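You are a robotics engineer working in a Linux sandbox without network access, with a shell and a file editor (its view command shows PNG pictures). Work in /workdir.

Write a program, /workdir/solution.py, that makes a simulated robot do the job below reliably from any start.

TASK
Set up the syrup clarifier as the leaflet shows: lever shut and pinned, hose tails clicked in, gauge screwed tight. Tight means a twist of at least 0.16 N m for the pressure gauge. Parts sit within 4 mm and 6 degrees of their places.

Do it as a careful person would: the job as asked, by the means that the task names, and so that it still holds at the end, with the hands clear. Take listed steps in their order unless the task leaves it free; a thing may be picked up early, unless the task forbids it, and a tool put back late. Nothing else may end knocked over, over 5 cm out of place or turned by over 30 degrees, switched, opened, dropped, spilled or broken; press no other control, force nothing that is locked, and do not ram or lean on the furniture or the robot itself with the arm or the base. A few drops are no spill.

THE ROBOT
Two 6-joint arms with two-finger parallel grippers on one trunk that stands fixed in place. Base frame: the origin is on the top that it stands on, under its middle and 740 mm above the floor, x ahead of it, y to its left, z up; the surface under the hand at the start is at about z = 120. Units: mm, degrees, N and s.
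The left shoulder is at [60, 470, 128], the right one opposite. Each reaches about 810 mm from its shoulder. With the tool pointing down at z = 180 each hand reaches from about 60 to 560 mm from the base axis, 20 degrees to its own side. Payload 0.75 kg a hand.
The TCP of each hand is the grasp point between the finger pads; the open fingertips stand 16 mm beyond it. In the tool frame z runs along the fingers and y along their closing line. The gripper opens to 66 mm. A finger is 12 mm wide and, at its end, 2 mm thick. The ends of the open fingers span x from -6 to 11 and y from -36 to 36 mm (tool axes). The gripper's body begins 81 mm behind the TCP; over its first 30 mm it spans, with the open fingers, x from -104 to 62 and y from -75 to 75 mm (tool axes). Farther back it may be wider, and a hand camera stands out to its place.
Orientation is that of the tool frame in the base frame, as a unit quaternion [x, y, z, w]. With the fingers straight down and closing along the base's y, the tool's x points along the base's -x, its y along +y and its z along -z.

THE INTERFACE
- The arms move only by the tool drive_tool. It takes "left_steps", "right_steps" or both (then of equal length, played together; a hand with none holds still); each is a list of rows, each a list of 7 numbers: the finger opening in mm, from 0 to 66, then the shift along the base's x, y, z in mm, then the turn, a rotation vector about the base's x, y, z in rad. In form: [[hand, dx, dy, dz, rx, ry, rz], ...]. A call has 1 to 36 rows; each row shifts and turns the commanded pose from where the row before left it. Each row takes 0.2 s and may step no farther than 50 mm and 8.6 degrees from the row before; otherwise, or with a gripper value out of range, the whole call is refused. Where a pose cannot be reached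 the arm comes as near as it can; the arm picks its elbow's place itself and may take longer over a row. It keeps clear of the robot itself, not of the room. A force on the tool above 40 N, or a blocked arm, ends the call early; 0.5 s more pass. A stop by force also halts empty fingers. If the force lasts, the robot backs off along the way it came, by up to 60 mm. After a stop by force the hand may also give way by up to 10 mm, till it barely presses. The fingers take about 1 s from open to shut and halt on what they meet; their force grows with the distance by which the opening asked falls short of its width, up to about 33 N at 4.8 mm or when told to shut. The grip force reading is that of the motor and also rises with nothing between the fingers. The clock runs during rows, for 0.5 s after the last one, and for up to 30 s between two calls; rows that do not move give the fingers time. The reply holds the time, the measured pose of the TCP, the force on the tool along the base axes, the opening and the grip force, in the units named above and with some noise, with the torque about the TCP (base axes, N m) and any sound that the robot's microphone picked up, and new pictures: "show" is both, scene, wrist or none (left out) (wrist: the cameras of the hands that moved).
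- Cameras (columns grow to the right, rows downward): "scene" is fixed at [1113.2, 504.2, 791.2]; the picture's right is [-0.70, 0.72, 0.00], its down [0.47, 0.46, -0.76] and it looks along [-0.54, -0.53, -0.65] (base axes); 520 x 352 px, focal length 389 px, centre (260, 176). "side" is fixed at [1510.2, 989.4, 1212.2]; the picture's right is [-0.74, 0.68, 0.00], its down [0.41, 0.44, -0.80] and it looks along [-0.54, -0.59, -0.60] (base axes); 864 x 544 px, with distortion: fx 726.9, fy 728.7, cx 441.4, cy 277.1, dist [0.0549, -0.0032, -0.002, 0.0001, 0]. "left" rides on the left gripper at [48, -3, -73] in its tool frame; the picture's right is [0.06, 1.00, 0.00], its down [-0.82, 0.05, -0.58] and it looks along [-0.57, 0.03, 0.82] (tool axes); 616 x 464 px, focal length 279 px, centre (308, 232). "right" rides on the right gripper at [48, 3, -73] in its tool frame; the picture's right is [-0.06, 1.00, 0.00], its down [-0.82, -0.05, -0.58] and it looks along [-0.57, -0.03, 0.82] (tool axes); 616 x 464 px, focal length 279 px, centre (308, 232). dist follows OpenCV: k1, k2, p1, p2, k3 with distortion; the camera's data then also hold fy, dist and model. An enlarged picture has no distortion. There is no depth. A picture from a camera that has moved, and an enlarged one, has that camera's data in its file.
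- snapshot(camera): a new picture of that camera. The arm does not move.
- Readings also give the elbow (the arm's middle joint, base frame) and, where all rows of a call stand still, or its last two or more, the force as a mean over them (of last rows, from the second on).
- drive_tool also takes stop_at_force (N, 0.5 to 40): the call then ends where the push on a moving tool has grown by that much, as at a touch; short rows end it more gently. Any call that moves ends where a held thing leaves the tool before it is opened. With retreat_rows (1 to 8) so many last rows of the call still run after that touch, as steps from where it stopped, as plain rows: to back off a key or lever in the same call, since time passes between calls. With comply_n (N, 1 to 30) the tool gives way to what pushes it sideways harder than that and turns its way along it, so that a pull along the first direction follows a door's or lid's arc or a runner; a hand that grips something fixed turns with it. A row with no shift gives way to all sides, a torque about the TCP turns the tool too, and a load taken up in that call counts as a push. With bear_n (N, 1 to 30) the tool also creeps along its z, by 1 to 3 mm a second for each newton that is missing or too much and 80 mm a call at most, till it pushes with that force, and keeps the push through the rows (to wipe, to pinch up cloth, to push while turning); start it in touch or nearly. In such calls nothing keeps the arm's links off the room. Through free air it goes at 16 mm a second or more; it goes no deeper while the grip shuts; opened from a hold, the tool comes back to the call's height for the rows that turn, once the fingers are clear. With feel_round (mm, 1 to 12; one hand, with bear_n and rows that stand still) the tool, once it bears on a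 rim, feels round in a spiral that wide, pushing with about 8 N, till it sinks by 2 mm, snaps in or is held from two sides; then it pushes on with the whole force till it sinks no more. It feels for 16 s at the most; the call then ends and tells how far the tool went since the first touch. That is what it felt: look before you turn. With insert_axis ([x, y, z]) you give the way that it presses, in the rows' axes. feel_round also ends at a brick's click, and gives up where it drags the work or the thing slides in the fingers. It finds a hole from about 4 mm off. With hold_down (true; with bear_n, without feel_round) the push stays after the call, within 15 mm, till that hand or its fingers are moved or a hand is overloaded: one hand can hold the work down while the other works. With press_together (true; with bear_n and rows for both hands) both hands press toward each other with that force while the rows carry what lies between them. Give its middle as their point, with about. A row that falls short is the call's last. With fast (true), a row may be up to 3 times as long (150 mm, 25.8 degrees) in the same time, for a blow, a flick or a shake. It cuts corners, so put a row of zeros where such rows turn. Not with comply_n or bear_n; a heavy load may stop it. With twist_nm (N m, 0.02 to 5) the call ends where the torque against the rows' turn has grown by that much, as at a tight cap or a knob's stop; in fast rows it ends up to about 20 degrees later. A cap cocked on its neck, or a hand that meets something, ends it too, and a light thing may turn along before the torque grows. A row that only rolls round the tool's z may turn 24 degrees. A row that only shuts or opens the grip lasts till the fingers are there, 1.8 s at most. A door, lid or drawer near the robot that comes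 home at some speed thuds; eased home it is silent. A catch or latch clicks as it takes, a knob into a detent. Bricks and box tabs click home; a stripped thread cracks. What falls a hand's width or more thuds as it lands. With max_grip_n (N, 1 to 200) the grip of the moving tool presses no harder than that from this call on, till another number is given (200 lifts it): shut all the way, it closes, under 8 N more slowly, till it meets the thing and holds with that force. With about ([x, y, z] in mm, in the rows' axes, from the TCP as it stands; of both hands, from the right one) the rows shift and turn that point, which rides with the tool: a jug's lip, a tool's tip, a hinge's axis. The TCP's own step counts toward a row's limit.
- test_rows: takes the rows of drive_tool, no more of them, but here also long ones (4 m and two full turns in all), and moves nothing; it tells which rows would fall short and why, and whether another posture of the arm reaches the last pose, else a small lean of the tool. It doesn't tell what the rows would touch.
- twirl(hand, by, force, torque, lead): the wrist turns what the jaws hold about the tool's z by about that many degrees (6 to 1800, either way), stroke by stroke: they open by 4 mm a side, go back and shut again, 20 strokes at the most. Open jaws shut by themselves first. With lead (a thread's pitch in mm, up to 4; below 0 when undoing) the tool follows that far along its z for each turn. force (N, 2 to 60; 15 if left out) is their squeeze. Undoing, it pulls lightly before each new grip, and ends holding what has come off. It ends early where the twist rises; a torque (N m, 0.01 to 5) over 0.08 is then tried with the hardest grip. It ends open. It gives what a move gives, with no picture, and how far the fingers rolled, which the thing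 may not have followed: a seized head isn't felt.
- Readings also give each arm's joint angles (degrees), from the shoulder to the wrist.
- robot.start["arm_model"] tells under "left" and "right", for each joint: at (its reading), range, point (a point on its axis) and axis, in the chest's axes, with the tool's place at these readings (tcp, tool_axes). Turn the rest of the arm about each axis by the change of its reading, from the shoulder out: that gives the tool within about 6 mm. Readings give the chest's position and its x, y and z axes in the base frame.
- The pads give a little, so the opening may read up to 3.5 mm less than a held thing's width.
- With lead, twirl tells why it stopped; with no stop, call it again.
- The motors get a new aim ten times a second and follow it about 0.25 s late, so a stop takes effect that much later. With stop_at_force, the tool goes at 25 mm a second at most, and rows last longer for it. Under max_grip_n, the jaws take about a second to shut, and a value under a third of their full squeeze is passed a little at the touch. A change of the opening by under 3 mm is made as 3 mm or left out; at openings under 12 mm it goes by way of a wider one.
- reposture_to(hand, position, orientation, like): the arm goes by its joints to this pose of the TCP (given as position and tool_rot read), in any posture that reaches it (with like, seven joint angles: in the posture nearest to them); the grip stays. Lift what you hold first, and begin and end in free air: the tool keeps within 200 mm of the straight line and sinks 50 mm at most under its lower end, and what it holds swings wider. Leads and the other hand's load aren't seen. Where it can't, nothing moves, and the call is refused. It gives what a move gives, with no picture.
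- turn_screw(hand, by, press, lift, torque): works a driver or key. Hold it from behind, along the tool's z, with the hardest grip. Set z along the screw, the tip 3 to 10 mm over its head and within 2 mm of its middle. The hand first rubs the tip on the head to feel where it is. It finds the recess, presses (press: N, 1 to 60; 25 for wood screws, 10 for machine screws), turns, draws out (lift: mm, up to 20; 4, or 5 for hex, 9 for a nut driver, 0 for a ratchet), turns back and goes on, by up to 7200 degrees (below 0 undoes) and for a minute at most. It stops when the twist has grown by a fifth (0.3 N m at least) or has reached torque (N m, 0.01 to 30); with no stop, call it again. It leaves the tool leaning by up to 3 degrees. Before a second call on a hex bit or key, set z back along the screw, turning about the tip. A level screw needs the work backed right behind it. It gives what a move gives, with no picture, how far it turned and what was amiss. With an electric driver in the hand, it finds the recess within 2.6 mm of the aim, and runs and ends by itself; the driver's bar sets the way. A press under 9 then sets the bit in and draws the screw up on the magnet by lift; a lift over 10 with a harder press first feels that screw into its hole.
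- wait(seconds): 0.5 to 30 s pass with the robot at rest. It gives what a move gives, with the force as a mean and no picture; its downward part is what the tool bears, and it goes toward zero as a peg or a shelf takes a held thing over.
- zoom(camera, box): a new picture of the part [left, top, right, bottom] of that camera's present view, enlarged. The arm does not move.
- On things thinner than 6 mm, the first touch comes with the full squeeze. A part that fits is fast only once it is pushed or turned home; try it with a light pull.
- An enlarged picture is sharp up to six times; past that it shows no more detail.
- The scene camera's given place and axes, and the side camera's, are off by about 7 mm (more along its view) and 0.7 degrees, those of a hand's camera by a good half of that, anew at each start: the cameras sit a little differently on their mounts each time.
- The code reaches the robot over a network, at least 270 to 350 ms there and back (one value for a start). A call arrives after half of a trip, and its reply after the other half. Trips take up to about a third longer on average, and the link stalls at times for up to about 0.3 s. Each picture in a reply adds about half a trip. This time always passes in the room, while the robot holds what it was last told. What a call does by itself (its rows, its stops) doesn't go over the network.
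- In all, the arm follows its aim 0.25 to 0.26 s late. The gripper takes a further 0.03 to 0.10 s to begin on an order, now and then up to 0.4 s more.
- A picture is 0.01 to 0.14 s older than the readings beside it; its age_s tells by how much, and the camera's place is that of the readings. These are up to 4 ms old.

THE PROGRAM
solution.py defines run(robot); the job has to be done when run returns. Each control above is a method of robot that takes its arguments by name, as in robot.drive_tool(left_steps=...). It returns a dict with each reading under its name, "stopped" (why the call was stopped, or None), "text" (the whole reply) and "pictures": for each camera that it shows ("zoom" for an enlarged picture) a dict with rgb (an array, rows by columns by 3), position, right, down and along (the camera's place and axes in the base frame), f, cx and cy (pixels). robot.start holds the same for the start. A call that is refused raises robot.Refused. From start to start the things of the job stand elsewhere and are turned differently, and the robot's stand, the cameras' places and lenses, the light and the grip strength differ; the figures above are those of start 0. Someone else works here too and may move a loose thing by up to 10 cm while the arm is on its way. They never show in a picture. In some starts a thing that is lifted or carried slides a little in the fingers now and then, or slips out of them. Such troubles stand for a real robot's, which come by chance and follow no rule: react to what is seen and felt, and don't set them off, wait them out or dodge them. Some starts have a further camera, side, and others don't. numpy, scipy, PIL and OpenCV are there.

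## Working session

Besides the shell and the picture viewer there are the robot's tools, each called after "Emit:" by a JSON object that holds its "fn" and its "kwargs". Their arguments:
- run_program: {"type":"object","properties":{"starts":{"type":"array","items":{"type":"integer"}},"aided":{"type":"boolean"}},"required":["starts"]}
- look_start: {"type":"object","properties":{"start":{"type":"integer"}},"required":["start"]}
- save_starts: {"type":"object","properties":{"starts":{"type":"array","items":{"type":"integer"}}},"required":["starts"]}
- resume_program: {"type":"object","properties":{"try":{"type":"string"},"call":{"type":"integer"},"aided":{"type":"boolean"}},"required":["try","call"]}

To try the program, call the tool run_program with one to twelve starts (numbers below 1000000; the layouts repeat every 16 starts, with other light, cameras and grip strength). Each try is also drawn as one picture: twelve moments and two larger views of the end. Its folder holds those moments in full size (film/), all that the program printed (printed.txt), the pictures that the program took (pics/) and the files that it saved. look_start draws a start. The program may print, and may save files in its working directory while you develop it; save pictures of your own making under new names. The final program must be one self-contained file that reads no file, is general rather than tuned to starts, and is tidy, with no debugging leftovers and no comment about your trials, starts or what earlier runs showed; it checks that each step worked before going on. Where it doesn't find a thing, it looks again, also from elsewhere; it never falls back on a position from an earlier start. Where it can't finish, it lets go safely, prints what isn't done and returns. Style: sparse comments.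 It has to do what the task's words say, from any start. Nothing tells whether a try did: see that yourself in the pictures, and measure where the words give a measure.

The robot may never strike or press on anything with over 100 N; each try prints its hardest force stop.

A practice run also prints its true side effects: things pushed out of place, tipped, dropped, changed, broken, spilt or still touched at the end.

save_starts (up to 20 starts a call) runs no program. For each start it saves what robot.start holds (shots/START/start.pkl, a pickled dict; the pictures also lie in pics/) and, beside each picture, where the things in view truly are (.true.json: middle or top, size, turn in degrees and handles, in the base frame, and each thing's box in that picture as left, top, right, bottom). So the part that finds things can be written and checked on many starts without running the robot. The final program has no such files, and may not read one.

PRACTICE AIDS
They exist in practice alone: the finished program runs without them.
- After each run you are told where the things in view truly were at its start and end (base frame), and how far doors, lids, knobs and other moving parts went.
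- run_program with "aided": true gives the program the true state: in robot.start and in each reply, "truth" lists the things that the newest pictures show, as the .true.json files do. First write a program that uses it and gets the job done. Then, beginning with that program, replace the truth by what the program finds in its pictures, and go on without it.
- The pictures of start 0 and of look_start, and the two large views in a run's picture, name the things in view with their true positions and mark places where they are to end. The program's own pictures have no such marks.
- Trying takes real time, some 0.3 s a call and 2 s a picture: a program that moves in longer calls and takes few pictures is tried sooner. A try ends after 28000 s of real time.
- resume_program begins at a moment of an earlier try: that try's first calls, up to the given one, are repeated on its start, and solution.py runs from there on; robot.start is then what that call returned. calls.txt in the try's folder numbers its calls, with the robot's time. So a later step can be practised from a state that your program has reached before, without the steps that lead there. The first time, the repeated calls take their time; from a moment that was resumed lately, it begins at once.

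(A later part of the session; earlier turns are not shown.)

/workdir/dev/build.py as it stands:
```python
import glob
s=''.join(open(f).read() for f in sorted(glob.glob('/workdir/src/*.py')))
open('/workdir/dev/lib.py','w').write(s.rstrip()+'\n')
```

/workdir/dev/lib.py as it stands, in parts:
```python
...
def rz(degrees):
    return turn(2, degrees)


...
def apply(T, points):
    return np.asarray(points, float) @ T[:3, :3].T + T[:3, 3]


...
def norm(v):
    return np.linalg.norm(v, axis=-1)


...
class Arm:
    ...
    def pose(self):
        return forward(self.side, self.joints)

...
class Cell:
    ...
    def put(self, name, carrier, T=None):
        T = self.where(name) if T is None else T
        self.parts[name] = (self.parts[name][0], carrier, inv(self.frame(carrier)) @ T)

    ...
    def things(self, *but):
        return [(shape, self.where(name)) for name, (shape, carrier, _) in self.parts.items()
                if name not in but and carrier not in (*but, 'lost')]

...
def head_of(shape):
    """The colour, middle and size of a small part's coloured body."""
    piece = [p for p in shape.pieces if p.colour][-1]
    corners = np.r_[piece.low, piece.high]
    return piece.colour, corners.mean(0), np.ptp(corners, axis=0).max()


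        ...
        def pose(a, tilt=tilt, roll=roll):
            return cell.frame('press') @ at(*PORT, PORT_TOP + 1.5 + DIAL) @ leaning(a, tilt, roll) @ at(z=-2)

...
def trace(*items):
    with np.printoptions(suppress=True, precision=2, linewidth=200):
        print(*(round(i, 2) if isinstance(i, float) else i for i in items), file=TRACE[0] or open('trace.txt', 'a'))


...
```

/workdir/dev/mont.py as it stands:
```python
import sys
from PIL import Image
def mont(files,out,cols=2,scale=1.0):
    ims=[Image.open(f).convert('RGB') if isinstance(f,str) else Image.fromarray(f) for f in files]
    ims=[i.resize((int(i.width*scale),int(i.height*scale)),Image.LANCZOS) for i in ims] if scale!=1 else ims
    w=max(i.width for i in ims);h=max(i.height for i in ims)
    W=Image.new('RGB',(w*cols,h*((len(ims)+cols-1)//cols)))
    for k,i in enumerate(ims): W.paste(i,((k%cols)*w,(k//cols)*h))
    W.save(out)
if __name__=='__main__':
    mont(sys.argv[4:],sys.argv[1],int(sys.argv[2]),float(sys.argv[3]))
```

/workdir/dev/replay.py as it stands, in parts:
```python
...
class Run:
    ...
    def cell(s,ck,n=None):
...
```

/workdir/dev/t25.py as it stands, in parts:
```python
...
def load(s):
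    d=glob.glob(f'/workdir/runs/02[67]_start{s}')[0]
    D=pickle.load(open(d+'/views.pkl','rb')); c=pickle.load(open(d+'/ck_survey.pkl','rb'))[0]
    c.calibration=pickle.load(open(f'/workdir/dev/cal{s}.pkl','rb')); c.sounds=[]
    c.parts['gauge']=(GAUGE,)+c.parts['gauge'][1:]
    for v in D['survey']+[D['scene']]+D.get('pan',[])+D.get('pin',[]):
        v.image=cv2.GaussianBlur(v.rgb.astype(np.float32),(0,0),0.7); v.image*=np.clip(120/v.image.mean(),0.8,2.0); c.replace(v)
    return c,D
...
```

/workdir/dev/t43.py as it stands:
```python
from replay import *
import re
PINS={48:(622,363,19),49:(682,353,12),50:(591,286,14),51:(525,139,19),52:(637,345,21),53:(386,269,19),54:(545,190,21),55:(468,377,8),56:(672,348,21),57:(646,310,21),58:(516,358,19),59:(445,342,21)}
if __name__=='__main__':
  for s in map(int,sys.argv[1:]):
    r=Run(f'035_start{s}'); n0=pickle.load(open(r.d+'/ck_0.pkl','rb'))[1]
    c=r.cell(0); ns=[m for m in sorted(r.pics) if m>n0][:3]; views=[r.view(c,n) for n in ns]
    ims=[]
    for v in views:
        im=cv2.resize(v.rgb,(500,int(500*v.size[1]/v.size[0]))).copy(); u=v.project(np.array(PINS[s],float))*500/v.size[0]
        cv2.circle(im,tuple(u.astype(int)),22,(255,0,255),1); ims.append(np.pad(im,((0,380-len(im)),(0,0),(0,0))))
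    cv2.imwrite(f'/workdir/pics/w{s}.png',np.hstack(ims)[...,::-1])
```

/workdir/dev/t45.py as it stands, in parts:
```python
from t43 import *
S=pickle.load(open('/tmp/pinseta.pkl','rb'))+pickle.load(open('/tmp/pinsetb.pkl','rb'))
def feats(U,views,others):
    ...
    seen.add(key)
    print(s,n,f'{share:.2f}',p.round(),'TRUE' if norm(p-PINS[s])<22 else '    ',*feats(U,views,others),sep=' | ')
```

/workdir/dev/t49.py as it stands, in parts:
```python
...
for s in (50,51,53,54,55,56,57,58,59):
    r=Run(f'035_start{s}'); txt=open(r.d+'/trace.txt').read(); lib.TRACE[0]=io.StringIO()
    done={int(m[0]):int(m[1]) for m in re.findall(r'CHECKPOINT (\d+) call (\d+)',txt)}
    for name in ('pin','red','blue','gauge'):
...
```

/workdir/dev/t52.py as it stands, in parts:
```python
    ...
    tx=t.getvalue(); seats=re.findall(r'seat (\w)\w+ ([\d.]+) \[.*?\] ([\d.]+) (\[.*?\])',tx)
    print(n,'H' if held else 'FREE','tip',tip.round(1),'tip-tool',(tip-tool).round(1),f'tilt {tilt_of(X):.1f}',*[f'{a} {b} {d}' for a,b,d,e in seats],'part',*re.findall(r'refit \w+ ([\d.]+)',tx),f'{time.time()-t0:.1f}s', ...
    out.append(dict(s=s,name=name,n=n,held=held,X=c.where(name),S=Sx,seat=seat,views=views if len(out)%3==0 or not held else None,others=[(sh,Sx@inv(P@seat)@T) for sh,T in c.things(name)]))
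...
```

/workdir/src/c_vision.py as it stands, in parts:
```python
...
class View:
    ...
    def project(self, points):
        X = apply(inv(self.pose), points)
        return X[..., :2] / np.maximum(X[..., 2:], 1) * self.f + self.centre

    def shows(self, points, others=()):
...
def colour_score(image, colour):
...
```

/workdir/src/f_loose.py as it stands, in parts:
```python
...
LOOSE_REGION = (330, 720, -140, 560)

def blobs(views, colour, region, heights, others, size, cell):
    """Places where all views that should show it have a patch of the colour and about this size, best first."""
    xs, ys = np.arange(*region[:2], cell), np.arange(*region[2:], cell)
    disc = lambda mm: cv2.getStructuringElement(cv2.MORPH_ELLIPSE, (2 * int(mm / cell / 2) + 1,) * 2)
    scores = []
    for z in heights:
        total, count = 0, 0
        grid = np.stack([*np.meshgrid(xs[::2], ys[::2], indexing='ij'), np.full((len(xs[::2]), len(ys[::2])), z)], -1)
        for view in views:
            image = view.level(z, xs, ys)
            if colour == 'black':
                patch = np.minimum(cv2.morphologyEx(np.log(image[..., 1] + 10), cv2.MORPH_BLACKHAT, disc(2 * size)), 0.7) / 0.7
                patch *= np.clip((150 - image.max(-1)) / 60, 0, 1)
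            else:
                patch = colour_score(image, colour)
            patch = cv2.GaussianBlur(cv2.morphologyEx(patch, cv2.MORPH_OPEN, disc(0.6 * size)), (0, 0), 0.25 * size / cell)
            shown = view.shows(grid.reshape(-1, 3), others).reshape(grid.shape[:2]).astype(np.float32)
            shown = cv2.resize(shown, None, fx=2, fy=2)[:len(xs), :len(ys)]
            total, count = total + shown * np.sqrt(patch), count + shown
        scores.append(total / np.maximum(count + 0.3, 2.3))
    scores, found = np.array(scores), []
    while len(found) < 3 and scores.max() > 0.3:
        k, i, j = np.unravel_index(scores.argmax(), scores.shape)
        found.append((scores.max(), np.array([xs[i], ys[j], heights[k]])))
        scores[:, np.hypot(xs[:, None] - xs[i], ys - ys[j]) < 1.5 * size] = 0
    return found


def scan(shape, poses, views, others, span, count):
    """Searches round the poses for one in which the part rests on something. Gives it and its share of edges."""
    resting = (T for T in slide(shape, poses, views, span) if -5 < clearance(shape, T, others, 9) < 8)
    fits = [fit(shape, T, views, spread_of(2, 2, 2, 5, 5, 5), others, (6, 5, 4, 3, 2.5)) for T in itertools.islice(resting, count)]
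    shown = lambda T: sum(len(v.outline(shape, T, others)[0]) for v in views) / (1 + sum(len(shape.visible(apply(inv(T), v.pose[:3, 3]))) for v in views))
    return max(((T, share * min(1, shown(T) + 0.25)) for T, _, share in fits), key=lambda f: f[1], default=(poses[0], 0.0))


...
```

View /workdir/pics/a.png

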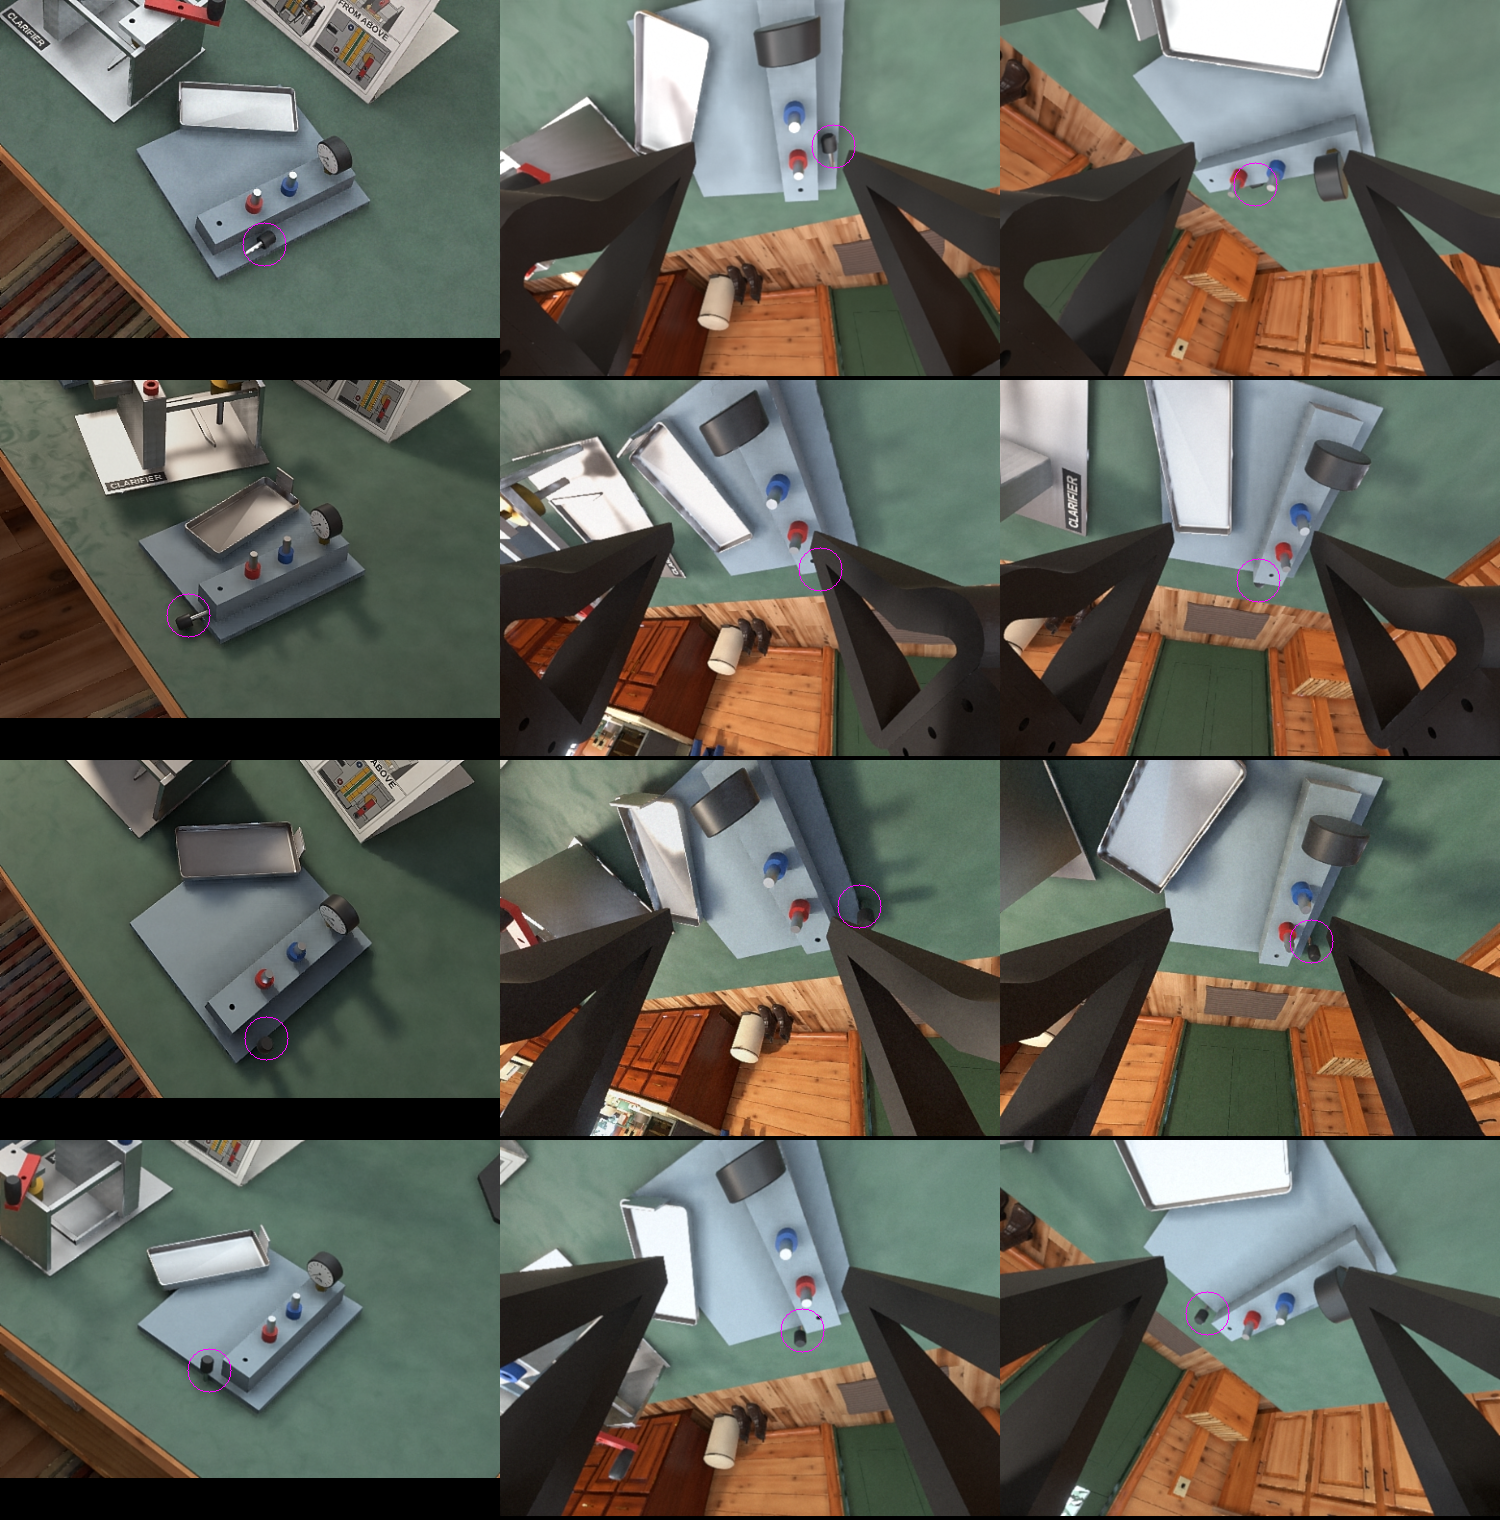

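```bash
cd /workdir; python3 - <<'E'
p='src/f_loose.py'; s=open(p).read()
a=s.index('def blobs('); b=s.index('def scan(')
s=s[:a]+'''def patchiness(view, points, colour, size):
    """How well the view shows, at each of a grid of points, a patch of the colour and about this size."""
    u, scale = view.project(points), size * view.f / norm(points - view.pose[:3, 3])[..., None]
    pick = lambda radius, a: cv2.remap(view.image, (u + radius * scale * rz(a)[:2, 0]).astype(np.float32), None, cv2.INTER_LINEAR)
    inside = np.median([pick(0.25, a) for a in range(0, 360, 52)], 0)
    unlike = lambda other: norm(np.log((other + 15) / (inside + 15)) @ np.float32([[0.33, 2, 1], [0.33, -2, 1], [0.33, 0, -2]]))
    apart = np.sort([unlike(pick(0.9, a)) for a in range(0, 360, 30)], 0)[3]
    match = colour_score(inside, colour)
    if colour == 'black':
        match = np.clip((150 - inside.max(-1)) / 80, 0, 1) * np.clip(1.6 - 7 * np.ptp(inside, axis=-1) / (inside.max(-1) + 15), 0, 1)
    return np.sqrt(match * np.clip(apart / 0.7, 0, 1))


def blobs(views, colour, size, others):
    """Places where the views that should show it have a patch of the colour, best first."""
    xs, ys = np.arange(*LOOSE_REGION[:2], 2.5), np.arange(*LOOSE_REGION[2:], 2.5)
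    grid = np.stack(np.meshgrid(xs, ys, (8, 19, 31), indexing='ij'), -1).transpose(2, 0, 1, 3)
    scores = []
    for points in grid:
        total, count = 0, 0
        for view in views:
            shown = view.shows(points[::2, ::2].reshape(-1, 3), others).reshape(points[::2, ::2].shape[:2]).astype(np.uint8)
            shown = cv2.resize(cv2.erode(shown, np.ones((3, 3))), points.shape[1::-1], interpolation=cv2.INTER_NEAREST)
            total, count = total + shown * cv2.dilate(patchiness(view, points, colour, size), np.ones((3, 3))), count + shown
        scores.append(total / (count + 0.4))
    scores, found = np.array(scores), []
    while len(found) < 8 and scores.max() > 0.3:
        point = grid.reshape(-1, 3)[scores.argmax()]
        found.append((float(scores.max()), point))
        scores[norm(grid - point) < 30] = 0
    return found


'''+s[b:]
open(p,'w').write(s)
E
python3 dev/build.py; cd dev; cat > t56.py <<'E'
from t43 import *
for s in map(int,sys.argv[1:]):
    r=Run(f'035_start{s}'); txt=open(r.d+'/trace.txt').read()
    done={int(m[0]):int(m[1]) for m in re.findall(r'CHECKPOINT (\d+) call (\d+)',txt)}
    for ck in (0,5) if s in(48,49) else (0,):
        c=r.cell(ck); c.put('pin','lost'); ns=[m for m in sorted(r.pics) if m>done[ck]][:3]; views=[r.view(c,n) for n in ns]
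        t0=time.time(); f=blobs(views,'black',17,c.things('pin'))
        print(s,ck,f'{time.time()-t0:.1f}s',*[f"{'*' if norm(p[:2]-PINS[s][:2])<25 else ''}{sc:.2f}({p[0]:.0f},{p[1]:.0f},{p[2]:.0f})" for sc,p in f],flush=True)
E
python3 t56.py 48 49 50 51 52 53 54 55 56 57 58 59
```

```text
48 0 1.0s 0.71(350,225,19) 0.71(622,-28,31) 0.70(615,-110,19) 0.68(350,252,31) *0.67(608,360,19) 0.63(520,132,8) 0.59(520,152,31) 0.55(622,-75,31)
48 5 1.1s 0.71(350,245,19) 0.69(340,200,31) *0.67(612,360,19) 0.66(500,65,8) 0.62(582,-50,31) 0.61(528,5,19) 0.54(495,95,31) 0.54(525,32,31)
49 0 1.1s 0.80(582,112,8) *0.71(690,358,8) 0.64(600,135,31) 0.55(458,185,31) 0.55(628,122,8) 0.54(452,160,8) 0.54(542,140,8) 0.52(512,148,8)
49 5 1.1s *0.71(692,358,8) 0.66(548,-52,19) 0.65(440,85,31) 0.62(415,62,19) 0.57(470,80,19) 0.54(378,138,19) 0.53(552,-25,31) 0.52(500,80,19)
50 0 1.1s *0.86(615,290,8) 0.58(520,300,31) 0.55(612,315,31) 0.53(552,110,8) *0.51(592,285,31) 0.50(538,232,31) 0.49(525,122,19) 0.48(600,375,19)
51 0 1.1s *0.88(538,145,19) 0.66(355,28,31) 0.59(578,128,19) 0.51(635,85,31) 0.50(655,230,31) 0.49(660,62,8) 0.49(590,155,19) 0.48(585,100,31)
52 0 1.0s *0.82(642,348,31) 0.79(538,108,31) 0.72(550,92,8) 0.65(460,225,19) 0.65(575,75,8) 0.65(352,158,31) 0.64(502,132,31) 0.62(452,178,31)
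53 0 1.1s *0.88(390,280,19) 0.67(560,260,8) 0.57(530,122,19) 0.56(578,270,31) 0.54(478,222,19) 0.51(410,128,8) 0.50(500,120,8) 0.49(555,352,31)
54 0 1.1s *0.87(545,180,31) 0.61(562,170,8) 0.59(508,-40,19) 0.58(385,242,19) 0.57(620,325,31) 0.56(380,298,19) 0.54(498,-72,31) 0.54(412,102,19)
55 0 1.1s *0.67(482,382,8) 0.56(618,165,8) 0.54(455,-48,31) 0.47(455,168,19) *0.47(468,370,31) 0.46(502,128,8) 0.45(625,228,8) 0.43(472,125,8)
56 0 1.1s *0.83(668,365,19) 0.64(548,138,19) 0.57(672,182,31) 0.57(570,90,31) 0.54(668,312,31) 0.53(565,115,8) 0.49(670,205,8) 0.48(492,30,19)
57 0 1.1s *0.88(650,302,19) 0.71(340,52,19) 0.69(505,-130,8) 0.67(520,-110,31) 0.56(432,208,31) 0.54(432,185,8) 0.50(560,145,19) 0.50(670,-5,31)
58 0 1.1s *0.70(520,345,19) 0.62(578,68,8) 0.56(630,50,8) *0.52(498,370,8) 0.51(588,85,31) 0.50(608,170,19) 0.49(510,120,31) 0.49(520,95,8)
59 0 1.1s *0.74(445,335,31) *0.65(442,358,8) 0.56(592,140,8) 0.54(678,200,19) 0.53(580,120,31) 0.53(620,45,31) 0.53(528,180,8) 0.52(355,-15,19)
```

```bash
cd /workdir/dev; cat > t57.py <<'E'
from t43 import *
S=pickle.load(open('/tmp/pinseta.pkl','rb'))+pickle.load(open('/tmp/pinsetb.pkl','rb'))
seen=set()
for s,n,U,share,views,others in sorted(S,key=lambda e:-e[3]):
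    p=apply(U,PIN.middle); key=(s,n,tuple((p/6).round()))
    if key in seen or share<0.36: continue
    seen.add(key); h=apply(U,head_of(PIN)[1])
    print(s,n,f'{share:.2f}',p.round(),'TRUE' if norm(p-PINS[s])<22 else '    ',*[f'{patchiness(v,h[None,None],"black",17)[0,0]:.2f}' for v in views],sep=' | ')
E
python3 t57.py; python3 -c "
from truth import *
print(head_of(PIN),head_of(GAUGE),head_of(TAILS['red']))"
```

```text
56 | 55 | 0.90 | [664. 353.  20.] | TRUE | 1.00 | 1.00
56 | 557 | 0.89 | [665. 352.  20.] | TRUE | 1.00 | 1.00
57 | 58 | 0.82 | [647. 305.  22.] | TRUE | 1.00 | 1.00
54 | 87 | 0.80 | [546. 184.  21.] | TRUE | 1.00 | 0.91
59 | 56 | 0.79 | [446. 339.  21.] | TRUE | 0.84 | 0.58
59 | 523 | 0.77 | [447. 338.  22.] | TRUE | 0.92 | 0.47
53 | 56 | 0.77 | [388. 265.  18.] | TRUE | 0.67 | 0.89
54 | 55 | 0.77 | [546. 183.  21.] | TRUE | 0.92 | 0.95
53 | 508 | 0.76 | [389. 265.  18.] | TRUE | 0.87 | 0.88
51 | 48 | 0.74 | [527. 140.  20.] | TRUE | 0.84 | 1.00
55 | 1119 | 0.73 | [466. 381.   8.] | TRUE | 0.59 | 0.85
50 | 57 | 0.73 | [601. 286.  14.] | TRUE | 1.00 | 0.94
51 | 80 | 0.71 | [527. 140.  19.] | TRUE | 0.89 | 1.00
57 | 549 | 0.70 | [648. 304.  22.] | TRUE | 0.94 | 0.98
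50 | 554 | 0.70 | [602. 285.  14.] | TRUE | 1.00 | 0.98
51 | 569 | 0.70 | [617. 431.   7.] |      | 0.55 | 0.49
50 | 578 | 0.69 | [564. 474.   8.] |      | 0.56 | 0.47
54 | 554 | 0.69 | [529. 525.   9.] |      | 0.40 | 0.56
55 | 59 | 0.68 | [466. 381.   8.] | TRUE | 0.62 | 0.86
52 | 95 | 0.68 | [646. 346.  21.] | TRUE | 0.82 | 0.86
58 | 525 | 0.67 | [513. 359.  21.] | TRUE | 0.76 | 0.93
58 | 550 | 0.66 | [550. 401.   9.] |      | 0.51 | 0.57
58 | 53 | 0.61 | [513. 359.  19.] | TRUE | 0.65 | 0.65
49 | 718 | 0.60 | [357. 143.  48.] |      | 0.00 | 0.00
49 | 718 | 0.54 | [513.  22.  54.] |      | 0.00 | 0.00
49 | 106 | 0.54 | [607. 121.  12.] |      | 0.52 | 0.19
55 | 59 | 0.54 | [588. 199.  30.] |      | 0.00 | 0.00
52 | 54 | 0.51 | [539.  87.   6.] |      | 0.67 | 0.69
52 | 54 | 0.50 | [541.  94.  11.] |      | 0.66 | 0.77
54 | 554 | 0.48 | [687. 368.  20.] |      | 0.00 | 0.00
49 | 106 | 0.47 | [526. -16.   9.] |      | 0.28 | 0.80
49 | 718 | 0.46 | [493.  73.  12.] |      | 0.42 | 0.31
50 | 57 | 0.45 | [600. 285.  13.] | TRUE | 1.00 | 0.92
52 | 54 | 0.42 | [563.  99.  17.] |      | 0.64 | 0.64
52 | 85 | 0.42 | [567.  68.  10.] |      | 0.00 | 0.00
55 | 55 | 0.41 | [594. 141.  11.] |      | 0.00 | 0.38
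58 | 525 | 0.40 | [473. 151.  13.] |      | 0.47 | 0.88
49 | 106 | 0.38 | [521. -18.  12.] |      | 0.43 | 0.70
49 | 732 | 0.38 | [323.  79.  13.] |      | 0.16 | 0.22
59 | 56 | 0.37 | [445. 375.  36.] |      | 0.40 | 0.00
54 | 554 | 0.36 | [721. 386.  16.] |      | 0.00 | 0.00
49 | 56 | 0.36 | [454. 253.  33.] |      | 0.40 | 0.00
55 | 1119 | 0.36 | [448. 368.  12.] | TRUE | 0.45 | 0.35
51 | 48 | 0.36 | [594. 102.  28.] |      | 0.21 | 0.11
('black', array([-0. , -0. ,  7.6]), np.float64(16.2)) ('black', array([-0. ,  0. , 34.4]), np.float64(41.8)) ('red', array([-0. ,  0. ,  7.1]), np.float64(19.0))
```

```bash
cd /workdir; awk '/plan pin/{p=1} p' runs/035_start54/trace.txt | grep -E "lower|tip|take|seated|TROUBLE" | cut -c1-120 | sed 's/  */ /g' | head -75; grep -l "leant" runs/035*/*.txt; grep -h "leant" runs/035*/*.txt | head
```

```text
take pin 14.4 16.2 [ 0.55 1.76 -0.72 -0.3 0.03 0.15]
 lower [0.13 1.27 8.89] 0.61 [0.7 0.4 1.5]
 lower [-0.28 1.18 5.99] 0.45 [0.4 0.3 1.6]
 lower [-0.33 0.4 3.93] 1.09 [1.2 1. 0.9]
 lower [-0.25 0.39 1.32] 1.23 [0.5 0.4 1.2]
take pan 2.2 2.6 [-0.69 1.43 -0.32 -0.08 -0.24 0.34]
 lower [-0.23 -0.78 6.17] 0.79 [0.5 0.9 0.2]
 lower [-0.28 -0.6 2.81] 1.53 [-1.2 0.1 1.8]
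 lower [-0.14 -0.48 1.68] 1.09 [-4.2 2.5 1.8]
take pad 3 2.9 4 [-0.08 1.6 -0.16 -0.43 -0.06 0.11]
 lower [-54.64 -18.96 88.46] -0.47 [-2.3 -5.2 -1.3]
 lower [-43.56 -15.02 81.9 ] -0.53 [-2.5 -4.7 -2. ]
 lower [-32.84 -11.35 76.06] 0.1 [-1.4 -6.2 -1.5]
 lower [-21.96 -7.72 69.34] -0.14 [-2.8 -5.1 -3.5]
 lower [-15.33 -6.49 60.34] -0.5 [-2.7 -5.2 -2. ]
 lower [-11.7 -4.77 47.01] -0.93 [-3.3 -4.9 -1.3]
 lower [-6.51 -3.59 34.01] -1.07 [-2.6 -4.2 -1.3]
 lower [-3.55 -2.11 22.03] 0.06 [-2.8 -6.4 -2.2]
 lower [-1.05 -2.62 8.56] -0.22 [-2.1 -4. -0.6]
 lower [-0.16 -0.82 0.53] 0.53 [-2.9 -5.2 -1.2]
 lower [-1.06 0.37 18.71] -0.91 [-0.3 2. -0.5]
 lower [-0.28 0.65 13.03] 0.74 [0.6 1.7 0.9]
 lower [-0.39 0.52 6.1 ] 1.17 [0.6 1.6 1.9]
 lower [0.58 1.13 3.51] 3.48 [-1.2 0.3 3.8]
take frame 4 15.1 16 [-0.95 -0.07 -1.06 0.1 0.16 0.54]
 lower [-54.89 -18.42 85.84] -3.22 [-1.4 -5. -2.4]
 lower [-44.34 -15.14 79.9 ] -2.61 [-3.5 -5.2 -2.7]
 lower [-33.82 -11.64 73.85] -2.29 [-2.9 -5.5 -1.2]
 lower [-22.81 -6.75 67.74] -1.88 [-3. -5.7 -2.7]
 lower [-16.09 -5.53 58.92] -2.09 [-3.3 -5.4 -3.5]
 lower [-12.52 -4.27 46.88] -2.84 [-2.6 -5.8 -2.3]
 lower [-7.25 -4.38 36.86] -1.6 [-2.5 -4.8 -1.7]
 lower [-5.6 -1.17 26.25] -0.77 [-2.4 -4.1 -1.4]
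 lower [-3.18 -1.51 15.18] -0.21 [-1.9 -4.4 -0.7]
 lower [-1.32 -0.29 2.36] -1.6 [-2.6 -5. -2.2]
 lower [-1.02 0.87 -1.37] -1.47 [-4.2 -7. -2.1]
 lower [-0.42 1.04 11.51] -1.73 [1.1 2.7 0.6]
 lower [-0.93 0.33 4.05] -1.33 [0.2 2.5 1.7]
 lower [-0.1 0.65 0.35] 0.27 [0. 0.9 2.9]
take pad 2 2.9 4 [ 2.5 -1.21 1.12 0.14 0.52 0.13]
 lower [-55.2 -18.39 87.68] -1.23 [-2. -5.2 -0.9]
 lower [-43.27 -14.29 81.29] -1.12 [-2.4 -4.4 -0.8]
 lower [-32.67 -10.1 74.66] -1.31 [-3.3 -6. -0.7]
 lower [-22.3 -7.08 68.03] -1.49 [-1.7 -5.7 -2.2]
 lower [-15.18 -5.8 58.82] -1.97 [-1.6 -5.7 -2.4]
 lower [-10.41 -4.75 46.65] -1.27 [-1.7 -3.6 -0.6]
 lower [-6.18 -2.79 34.39] -0.66 [-2.1 -5.2 -1.3]
 lower [-3.74 -0.99 22.36] 0.37 [-1.4 -2.2 0.4]
 lower [-0.08 -0.48 8.46] -0.33 [-2.5 -6. -2.4]
 lower [ 1.23 0.36 -0.67] -0.67 [-3.5 -5.9 -1.7]
 lower [ 1.17 1.01 22.1 ] 2.45 [0.1 1.8 0.8]
 lower [ 0.71 1.07 11.72] -0.54 [0.3 1. 1.3]
 lower [1.43 0.81 3.72] -1.18 [0.4 0. 2.4]
 lower [2.26 1.41 2.56] 2.52 [-0.4 0.8 6.2]
take ribbed 6 9.2 10 [0.46 0.18 1.45 0.19 0.14 0.18]
 lower [-53.13 -19. 89.93] 1.53 [-1.2 -5.1 -2.7]
 lower [-42.17 -15.12 83.57] 2.17 [-2. -4.3 -2.7]
 lower [-29.58 -10.22 77.47] 3.01 [-1.7 -4.5 -2.8]
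 lower [-18.41 -6.69 70.48] 2.96 [-2.4 -5.9 -2.4]
 lower [-14.23 -6.4 59.51] 2.93 [-2.8 -6.1 -2.8]
 lower [-9.58 -5.25 46.87] 3.22 [-2.2 -6. -2.9]
 lower [-5.4 -3.13 34.65] 3.65 [-3. -5.3 -2.3]
 lower [-2.67 -1.36 22.73] 4.87 [-2.3 -4.9 -2.3]
 lower [-0.02 -1.16 8.34] 3.73 [-3.5 -5.4 -2.3]
 lower [ 0.07 -0.85 3.46] 3.21 [-3.2 -4.9 -1.6]
 lower [ 0.37 0.61 24.87] 5.04 [ 1.6 2.7 -0.4]
 lower [ 0.36 0.59 17.66] 5.16 [0.6 0.1 1.3]
 lower [ 0.47 0.26 10.25] 5.1 [-0.1 1.1 1.2]
 lower [1.11 0.62 5.61] 5.36 [0.4 1.8 1.5]
take pad 1 2.9 4 [ 0.74 -2.28 -0.34 0.31 -0.04 0.11]
 lower [-53.81 -17.89 87.06] -1.81 [-1.7 -4.3 -0.9]
 lower [-43.21 -14.38 82.35] -0.07 [-2. -5.5 -1.3]
 lower [-32.71 -10.44 75.48] -0.49 [-2.2 -5.7 -1.8]
 lower [-21.76 -6.84 69.39] -0.11 [-2.3 -5. -2.4]
 lower [-15.33 -4.48 60.21] -0.55 [-0.9 -6.9 -2.5]
runs/035_start57/trace.txt
   call 468 SAYS the right upper arm leant on something, up to 4 N
```

```bash
cd /workdir; for s in 54 57 58; do echo; echo "=== $s"; awk '/DONE 5/{p=1} p' runs/035_start$s/trace.txt | grep -E "lower|take|seated|TROUBLE|^  tip" | sed 's/[][]/ /g' | awk '/lower/{if(!l) printf "\n   after tip %s:", t; l=1; printf " (%.0f,%.0f|%.1f lag %.1f F %.0f)", $2,$3,$4,$5,$8; next} /tip/{l=0; t=$2" "$3" "$4; next} {l=0; printf "\n%s %s", $1,$2}'; done
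```

```text
=== 54

take pin
   after tip 0.45 0.37 3.06: (1,0|19.5 lag 3.5 F 0) (2,0|16.2 lag 3.2 F 5) (3,0|16.2 lag 6.2 F 6)
   after tip 0.14 0.48 3.04: (2,-2|18.6 lag 2.9 F 2) (2,-2|15.8 lag 3.0 F 2) (2,-2|15.8 lag 5.9 F 6)
   after tip -0.21 -0.28 0.74: (1,-1|17.9 lag 2.2 F 3) (1,-0|14.9 lag 2.2 F 2) (0,-0|12.4 lag 2.6 F 2) (0,-0|9.1 lag 2.2 F 2) (0,-0|6.5 lag 2.6 F 2) (0,-0|3.5 lag 2.5 F 2) (0,0|1.5 lag 1.4 F 2) (0,0|7.4 lag 1.9 F 3) (0,-0|5.6 lag 2.8 F 3) (-0,-0|3.0 lag 3.0 F 3)
seated pin
take red
   after tip 1.68 0.04 3.54: (1,1|17.9 lag 5.3 F 1) (-0,1|15.8 lag 6.1 F 2) (1,1|9.5 lag 2.7 F 2) (1,1|7.4 lag 3.5 F 2) (1,0|3.1 lag 2.1 F 3) (1,0|3.1 lag 3.1 F 2)
seated red
take blue
   after tip -0.1 -0.32 2.58: (1,-1|16.5 lag 3.7 F 3) (-0,0|12.6 lag 2.7 F 1) (0,-0|12.1 lag 5.1 F 2)
   after tip -0.41 0.1 0.23: (-0,-1|13.6 lag 1.9 F 0) (-0,-1|13.3 lag 4.5 F 1)
   after tip 0.16 0.29 1.69: (0,-2|16.7 lag 4.9 F 1) (0,-1|12.8 lag 3.9 F 1) (1,-1|9.3 lag 3.3 F 1) (1,-1|8.0 lag 5.0 F 1)
TROUBLE clicking
   after tip 0.16 0.29 1.69: (2,5|40.9 lag 2.6 F 1) (1,5|32.1 lag 1.4 F 1) (1,6|24.7 lag 1.8 F 2) (2,6|17.8 lag 2.5 F 2) (3,7|13.3 lag 5.7 F 11) (4,11|15.7 lag 15.4 F 31)
take blue
   after tip -0.38 0.03 1.76: (1,1|13.2 lag 0.9 F 3) (1,-0|11.7 lag 2.2 F 2) (1,-0|10.1 lag 3.5 F 3) (1,-1|10.1 lag 6.3 F 7)
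   after tip -1.44 -0.5 0.28: (-0,2|11.5 lag -0.1 F 2) (-1,2|5.8 lag -2.9 F 3) (-1,1|4.6 lag -1.1 F 4) (-0,1|4.4 lag 1.4 F 9) (-0,1|4.2 lag 4.1 F 9)
seated blue
take gauge
   after tip -0.22 0.8 4.41: (-1,-1|12.7 lag 2.2 F -0) (-2,-2|11.4 lag 3.8 F 1) (-2,-1|10.1 lag 5.2 F 2)
   after tip 0.87 0.6 -1.: (-1,0|8.3 lag -2.1 F -2) (-1,1|5.6 lag -3.1 F -1) (-1,0|4.7 lag -2.3 F -2) (-1,0|4.8 lag -0.5 F 0) (-1,0|4.7 lag 1.2 F 1) (-1,0|4.7 lag 2.9 F -0) (-1,0|4.7 lag 4.7 F 2)
seated gauge
=== 57

take pin
   after tip 0.06 -0.56 1.45: (2,0|15.2 lag 0.3 F 2) (2,-0|14.1 lag 2.2 F 3) (1,0|11.5 lag 2.6 F 2) (1,0|7.4 lag 1.5 F 2) (1,0|4.4 lag 1.5 F 2) (1,0|2.2 lag 2.2 F 4) (1,-0|7.1 lag 1.6 F 2) (1,0|3.9 lag 1.1 F 2) (1,0|2.0 lag 2.0 F 2)
seated pin
take red
   after tip 0.14 0.52 0.23: (1,-1|15.5 lag 2.9 F 1) (1,-1|14.9 lag 5.2 F 2)
   after tip 0.26 0.48 2.77: (0,0|11.7 lag 0.1 F 1) (1,-0|8.7 lag 0.0 F 2) (0,0|4.8 lag -0.9 F 2) (0,-0|3.7 lag 0.8 F 2) (1,-0|3.4 lag 3.3 F 3)
seated red
take blue
   after tip 0.51 0.61 -0.72: (-1,-1|11.8 lag -0.7 F 2) (0,-1|10.0 lag 0.4 F 2) (1,-1|7.0 lag 0.3 F 2) (1,-1|4.5 lag 0.6 F 3) (1,-1|3.4 lag 2.4 F 3) (1,-1|3.3 lag 3.3 F 5)
seated blue
take gauge
   after tip -1.58 -1.09 1.1: (1,1|9.8 lag 0.7 F -1) (1,2|8.9 lag 1.3 F 1) (2,1|9.3 lag 3.1 F 1) (1,1|9.3 lag 4.5 F 2) (1,1|9.3 lag 6.0 F 3) (1,1|9.3 lag 7.4 F 3) (2,1|9.3 lag 8.8 F 4) (2,1|9.3 lag 9.3 F 6)
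   after tip -1.38 2.23 2.43: (0,-0|8.5 lag -0.1 F 2) (0,-0|6.3 lag 0.5 F 1) (-0,0|4.1 lag 1.3 F 2) (-0,0|4.0 lag 4.0 F 5)
seated gauge
=== 58

take pin
   after tip : (1,0|8.7 lag 0.4 F 2) (1,0|5.6 lag 0.1 F 2) (1,-0|2.6 lag -0.2 F 2) (1,0|1.2 lag 1.2 F 5)
take pin
   after tip 0.91 -0.27 1.99: (1,-2|17.9 lag 2.5 F 2) (0,-2|15.9 lag 3.4 F 2) (0,-3|16.1 lag 6.3 F 4)
   after tip -1.01 0.68 1.72: (-1,1|16.8 lag 2.0 F 1) (-0,1|12.7 lag 0.8 F 2) (0,1|9.3 lag 0.4 F 2) (-0,1|7.6 lag 1.7 F 2) (-0,1|5.0 lag 2.0 F 1) (1,0|0.7 lag 0.7 F 1) (1,0|7.3 lag 1.7 F 2) (1,0|4.6 lag 1.8 F 2) (-1,0|1.1 lag 1.1 F 2)
seated pin
take red
   after tip 2.49 -0.79 -0.13: (0,1|14.0 lag 1.7 F 1) (-1,1|11.4 lag 1.9 F 3) (-1,1|11.0 lag 4.3 F 1)
   after tip -1.09 -0.48 -0.95: (2,-2|11.9 lag 1.1 F 9) (2,-2|11.9 lag 4.1 F 9)
   after tip 0.01 -1.71 3.61: (1,1|16.0 lag 3.5 F 1) (-1,0|13.4 lag 3.8 F 1) (-1,0|12.0 lag 5.2 F 2) (-0,0|7.8 lag 3.9 F 2) (0,-0|3.8 lag 2.8 F 1) (0,-0|3.8 lag 3.7 F 2)
seated red
take blue
   after tip 1.34 1.49 0.32: (-0,1|10.4 lag -0.9 F 2) (0,-0|7.9 lag -0.6 F 1) (0,-0|5.8 lag 0.2 F 3) (0,-0|2.9 lag 0.1 F 4) (0,-0|2.7 lag 2.7 F 10)
seated blue
TROUBLE clicking
take blue
   after tip 0.17 0. 4.05: (1,-1|17.0 lag 4.3 F 2) (0,-0|13.6 lag 3.8 F 2) (1,-0|10.8 lag 3.9 F 1) (1,-1|7.3 lag 3.4 F 1) (1,-1|5.1 lag 4.1 F 3) (1,-1|3.5 lag 3.5 F 4)
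seated blue
take gauge
   after tip -0.2 -0. 3.34: (-0,-1|14.5 lag 3.7 F -1) (-1,0|7.5 lag -0.4 F 3) (-1,0|7.4 lag 2.5 F 1) (-0,-0|5.1 lag 3.1 F 5) (-0,-0|5.0 lag 4.9 F 6)
seated gauge
```

```bash
cd /workdir; for s in 55 49; do grep -B4 -E "^hung" runs/035_start$s/trace.txt | grep -v "^--" | sed 's/[][]/ /g' | awk '/lower/{printf " (%.1f,%.1f|%.1f lag %.1f F %.0f)", $2,$3,$4,$5,$8; next} /hung/{print "  =>",$2,$3,$4,$5,$6}' | head -24; echo; done
```

```text
 (-0.1,1.3|22.7 lag 3.0 F 1) (0.2,1.5|14.9 lag 2.6 F 3) (-0.2,0.9|7.0 lag 2.1 F 2) (0.3,1.1|3.0 lag 3.0 F 5)  => pad 3 2.5 1 3.02
 (-0.1,1.8|22.7 lag 3.3 F 1) (-0.6,1.8|15.8 lag 3.6 F 1) (0.1,1.9|8.6 lag 3.8 F 1) (-0.3,2.1|7.5 lag 7.7 F 5)  => frame 4 12.5 1 7.51
 (0.6,1.4|22.8 lag 3.3 F 1) (0.6,1.4|15.3 lag 3.3 F 1) (0.2,1.4|8.9 lag 4.2 F 2) (0.5,2.0|6.1 lag 6.3 F 8)  => frame 4 12.5 1 6.08
 (0.3,1.8|24.9 lag 5.4 F 1) (0.2,1.3|16.9 lag 4.8 F 0) (0.7,2.1|8.7 lag 3.9 F 1) (1.0,2.1|6.0 lag 6.3 F 4)  => frame 4 12.5 1 6.04
 (-0.8,-0.1|23.2 lag 3.7 F 1) (-1.0,-0.1|17.3 lag 5.1 F 2) (-0.5,0.3|9.5 lag 4.8 F 1) (0.5,0.5|9.1 lag 9.4 F 7)  => frame 4 12.5 1 9.12
 (-0.9,0.3|19.6 lag 0.0 F 0) (-0.9,0.3|14.8 lag 2.6 F 1) (-0.3,0.8|9.8 lag 5.0 F 3) (0.5,1.2|9.3 lag 9.7 F 7)  => frame 4 12.5 1 9.27
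 (-0.8,0.9|24.0 lag 4.5 F 2) (-0.6,1.0|16.2 lag 4.1 F 2) (-0.3,0.9|9.8 lag 5.1 F 2) (0.7,1.7|9.3 lag 9.7 F 5)  => frame 4 12.5 1 9.32
 (-0.6,-0.1|24.2 lag 4.7 F 2) (-0.0,-0.0|18.0 lag 5.9 F 1) (0.1,0.0|10.7 lag 6.0 F 1) (0.7,0.3|9.0 lag 9.3 F 8)  => frame 4 12.5 1 8.99
 (0.0,0.8|19.9 lag 0.4 F -0) (-0.1,0.8|14.5 lag 2.3 F 1) (1.0,1.1|9.1 lag 4.3 F 4) (0.9,1.4|8.7 lag 9.0 F 9)  => frame 4 12.5 1 8.67
 (-1.4,-0.0|24.4 lag 4.9 F 2) (-2.0,0.2|17.5 lag 5.3 F 3) (-0.7,0.7|14.5 lag 9.9 F 4)  => frame 4 12.5 1 14.5
 (0.4,0.8|20.1 lag 0.6 F 0) (0.5,0.6|16.1 lag 4.0 F 1) (1.2,1.1|8.7 lag 4.1 F 2) (1.1,1.2|7.5 lag 7.9 F 8)  => frame 4 12.5 1 7.47
 (0.1,0.4|21.1 lag 1.6 F 1) (0.7,0.8|16.3 lag 4.2 F 3) (-0.1,0.3|8.5 lag 3.7 F 1) (1.0,0.8|7.7 lag 8.0 F 5)  => frame 4 12.5 1 7.67
 (0.9,0.9|22.9 lag 3.4 F 1) (0.7,1.2|15.3 lag 3.2 F 1) (0.8,1.6|9.6 lag 4.9 F 1) (0.7,1.5|6.3 lag 6.5 F 5)  => frame 4 12.5 1 6.28
 (0.9,0.9|19.4 lag -0.2 F 1) (0.6,0.5|14.1 lag 2.0 F 2) (0.9,1.1|9.2 lag 4.5 F 4) (0.9,1.1|8.9 lag 9.2 F 8)  => frame 4 12.5 1 8.86
 (-0.3,1.0|21.7 lag 2.2 F 1) (-0.2,0.8|16.3 lag 4.2 F 2) (0.5,1.4|9.0 lag 4.3 F 5) (0.3,1.9|8.7 lag 9.1 F 9)  => frame 4 12.5 1 8.74
 (0.7,2.0|22.8 lag 3.2 F 1) (-0.0,1.0|16.1 lag 3.9 F 1) (0.5,1.7|9.8 lag 5.0 F 4) (1.6,2.3|9.4 lag 9.7 F 4)  => frame 4 12.5 1 9.36
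 (-1.3,-0.3|16.9 lag 3.7 F 1) (-1.2,-0.5|9.0 lag 3.7 F 1) (-0.9,-0.2|4.8 lag 4.8 F 1)  => frame 4 16.5 7 4.76
 (-1.0,0.2|19.7 lag 0.0 F -1) (-0.3,0.4|14.6 lag 2.3 F 2) (-0.1,0.6|7.2 lag 2.3 F 2) (-0.2,0.3|3.1 lag 3.1 F 2)  => pad 2 22.5 1 3.1
 (0.5,1.1|20.8 lag 1.1 F 1) (0.5,0.4|15.2 lag 2.8 F 1) (0.4,0.2|9.1 lag 4.1 F 1) (0.7,0.4|4.0 lag 3.9 F 1)  => ribbed 6 29.5 1 3.98
 (1.3,-1.1|20.4 lag 0.7 F 3) (1.6,-0.8|14.6 lag 2.3 F 3) (1.5,-0.7|6.4 lag 1.5 F 2) (1.9,0.1|3.1 lag 3.1 F 3)  => pad 1 54.5 1 3.11
 (-0.6,0.7|23.6 lag 4.1 F 1) (-0.6,-0.0|15.4 lag 3.2 F -0) (-0.7,0.3|7.8 lag 2.9 F 2) (-0.5,0.8|3.4 lag 3.5 F 3)  => frame 5 67.5 1 3.43
 (-0.5,0.4|23.2 lag 3.5 F 2) (-0.4,0.9|14.9 lag 2.6 F 1) (-0.3,0.4|8.2 lag 3.3 F 1) (0.1,0.8|3.1 lag 3.1 F 2)  => pad 0 56.5 1 3.13
 (-0.2,1.2|15.7 lag -0.3 F -1) (0.0,1.3|8.3 lag 0.3 F -1) (0.3,2.3|1.1 lag 1.1 F -2)  => end 7 76.5 4 1.08

 (-0.5,1.3|20.6 lag 1.0 F 2) (0.3,0.8|13.5 lag 1.2 F 2) (-0.5,0.3|4.6 lag -0.3 F 2) (-0.1,1.3|2.5 lag 2.4 F 6)  => pad 3 2.5 1 2.45
 (0.0,1.2|23.4 lag 3.9 F 1) (0.5,1.1|14.6 lag 2.3 F 0) (0.3,1.2|8.6 lag 3.7 F 2) (0.7,1.3|5.3 lag 5.5 F 5)  => frame 4 12.5 1 5.32
 (1.6,1.7|19.3 lag -0.4 F 2) (1.6,1.9|13.3 lag 1.1 F 2) (2.4,2.8|9.1 lag 4.2 F 7) (2.4,3.4|9.0 lag 9.0 F 13)  => pad 2 22.5 1 9.03
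 (1.3,2.0|18.6 lag -1.0 F 3) (1.3,2.5|13.5 lag 1.2 F 2) (1.6,2.1|8.0 lag 3.1 F 3) (1.0,3.5|8.0 lag 8.0 F 11)  => pad 2 22.5 1 7.97
 (-0.6,1.4|21.2 lag 1.6 F 0) (-1.1,1.1|12.0 lag -0.3 F 2) (-1.2,1.1|9.2 lag 4.3 F 3)  => pad 2 22.5 1 9.21
 (-0.7,0.7|20.0 lag 0.3 F 2) (0.1,0.4|13.2 lag 1.0 F 1) (0.1,0.7|6.5 lag 1.6 F 2) (0.9,1.4|2.0 lag 2.0 F 4)  => pad 2 22.5 1 2.02
 (0.8,0.3|19.7 lag -0.1 F -2) (0.9,0.3|15.3 lag 2.8 F 1) (1.1,0.6|7.9 lag 2.9 F 2) (1.0,0.9|2.5 lag 2.4 F 3)  => ribbed 6 29.5 1 2.48
 (-0.4,1.4|16.0 lag -0.0 F 0) (-0.3,1.3|11.2 lag 3.2 F 2) (0.5,1.7|4.1 lag 4.1 F 3)  => pad 1 36.5 4 4.14
 (-1.0,2.5|2.8 lag 2.9 F -1) (-1.5,1.4|13.8 lag 0.7 F 1) (-1.1,1.8|10.0 lag 4.9 F 1)  => frame 5 46.5 7 10.01
 (0.4,1.9|16.7 lag 3.7 F 1) (0.3,2.7|9.2 lag 4.1 F 2) (0.5,2.3|4.9 lag 5.1 F 3)  => frame 5 46.5 7 4.94
 (0.1,1.4|22.6 lag 2.9 F 2) (0.6,1.0|15.6 lag 3.2 F 3) (0.1,1.1|8.1 lag 3.1 F 1) (0.4,1.4|3.2 lag 3.1 F 4)  => pad 0 56.5 1 3.16
 (-0.4,-0.6|21.0 lag 4.9 F -1) (-0.7,-1.1|12.0 lag 4.0 F -2) (-1.1,-1.2|3.5 lag 3.5 F -2)  => end 7 76.5 4 3.5
```

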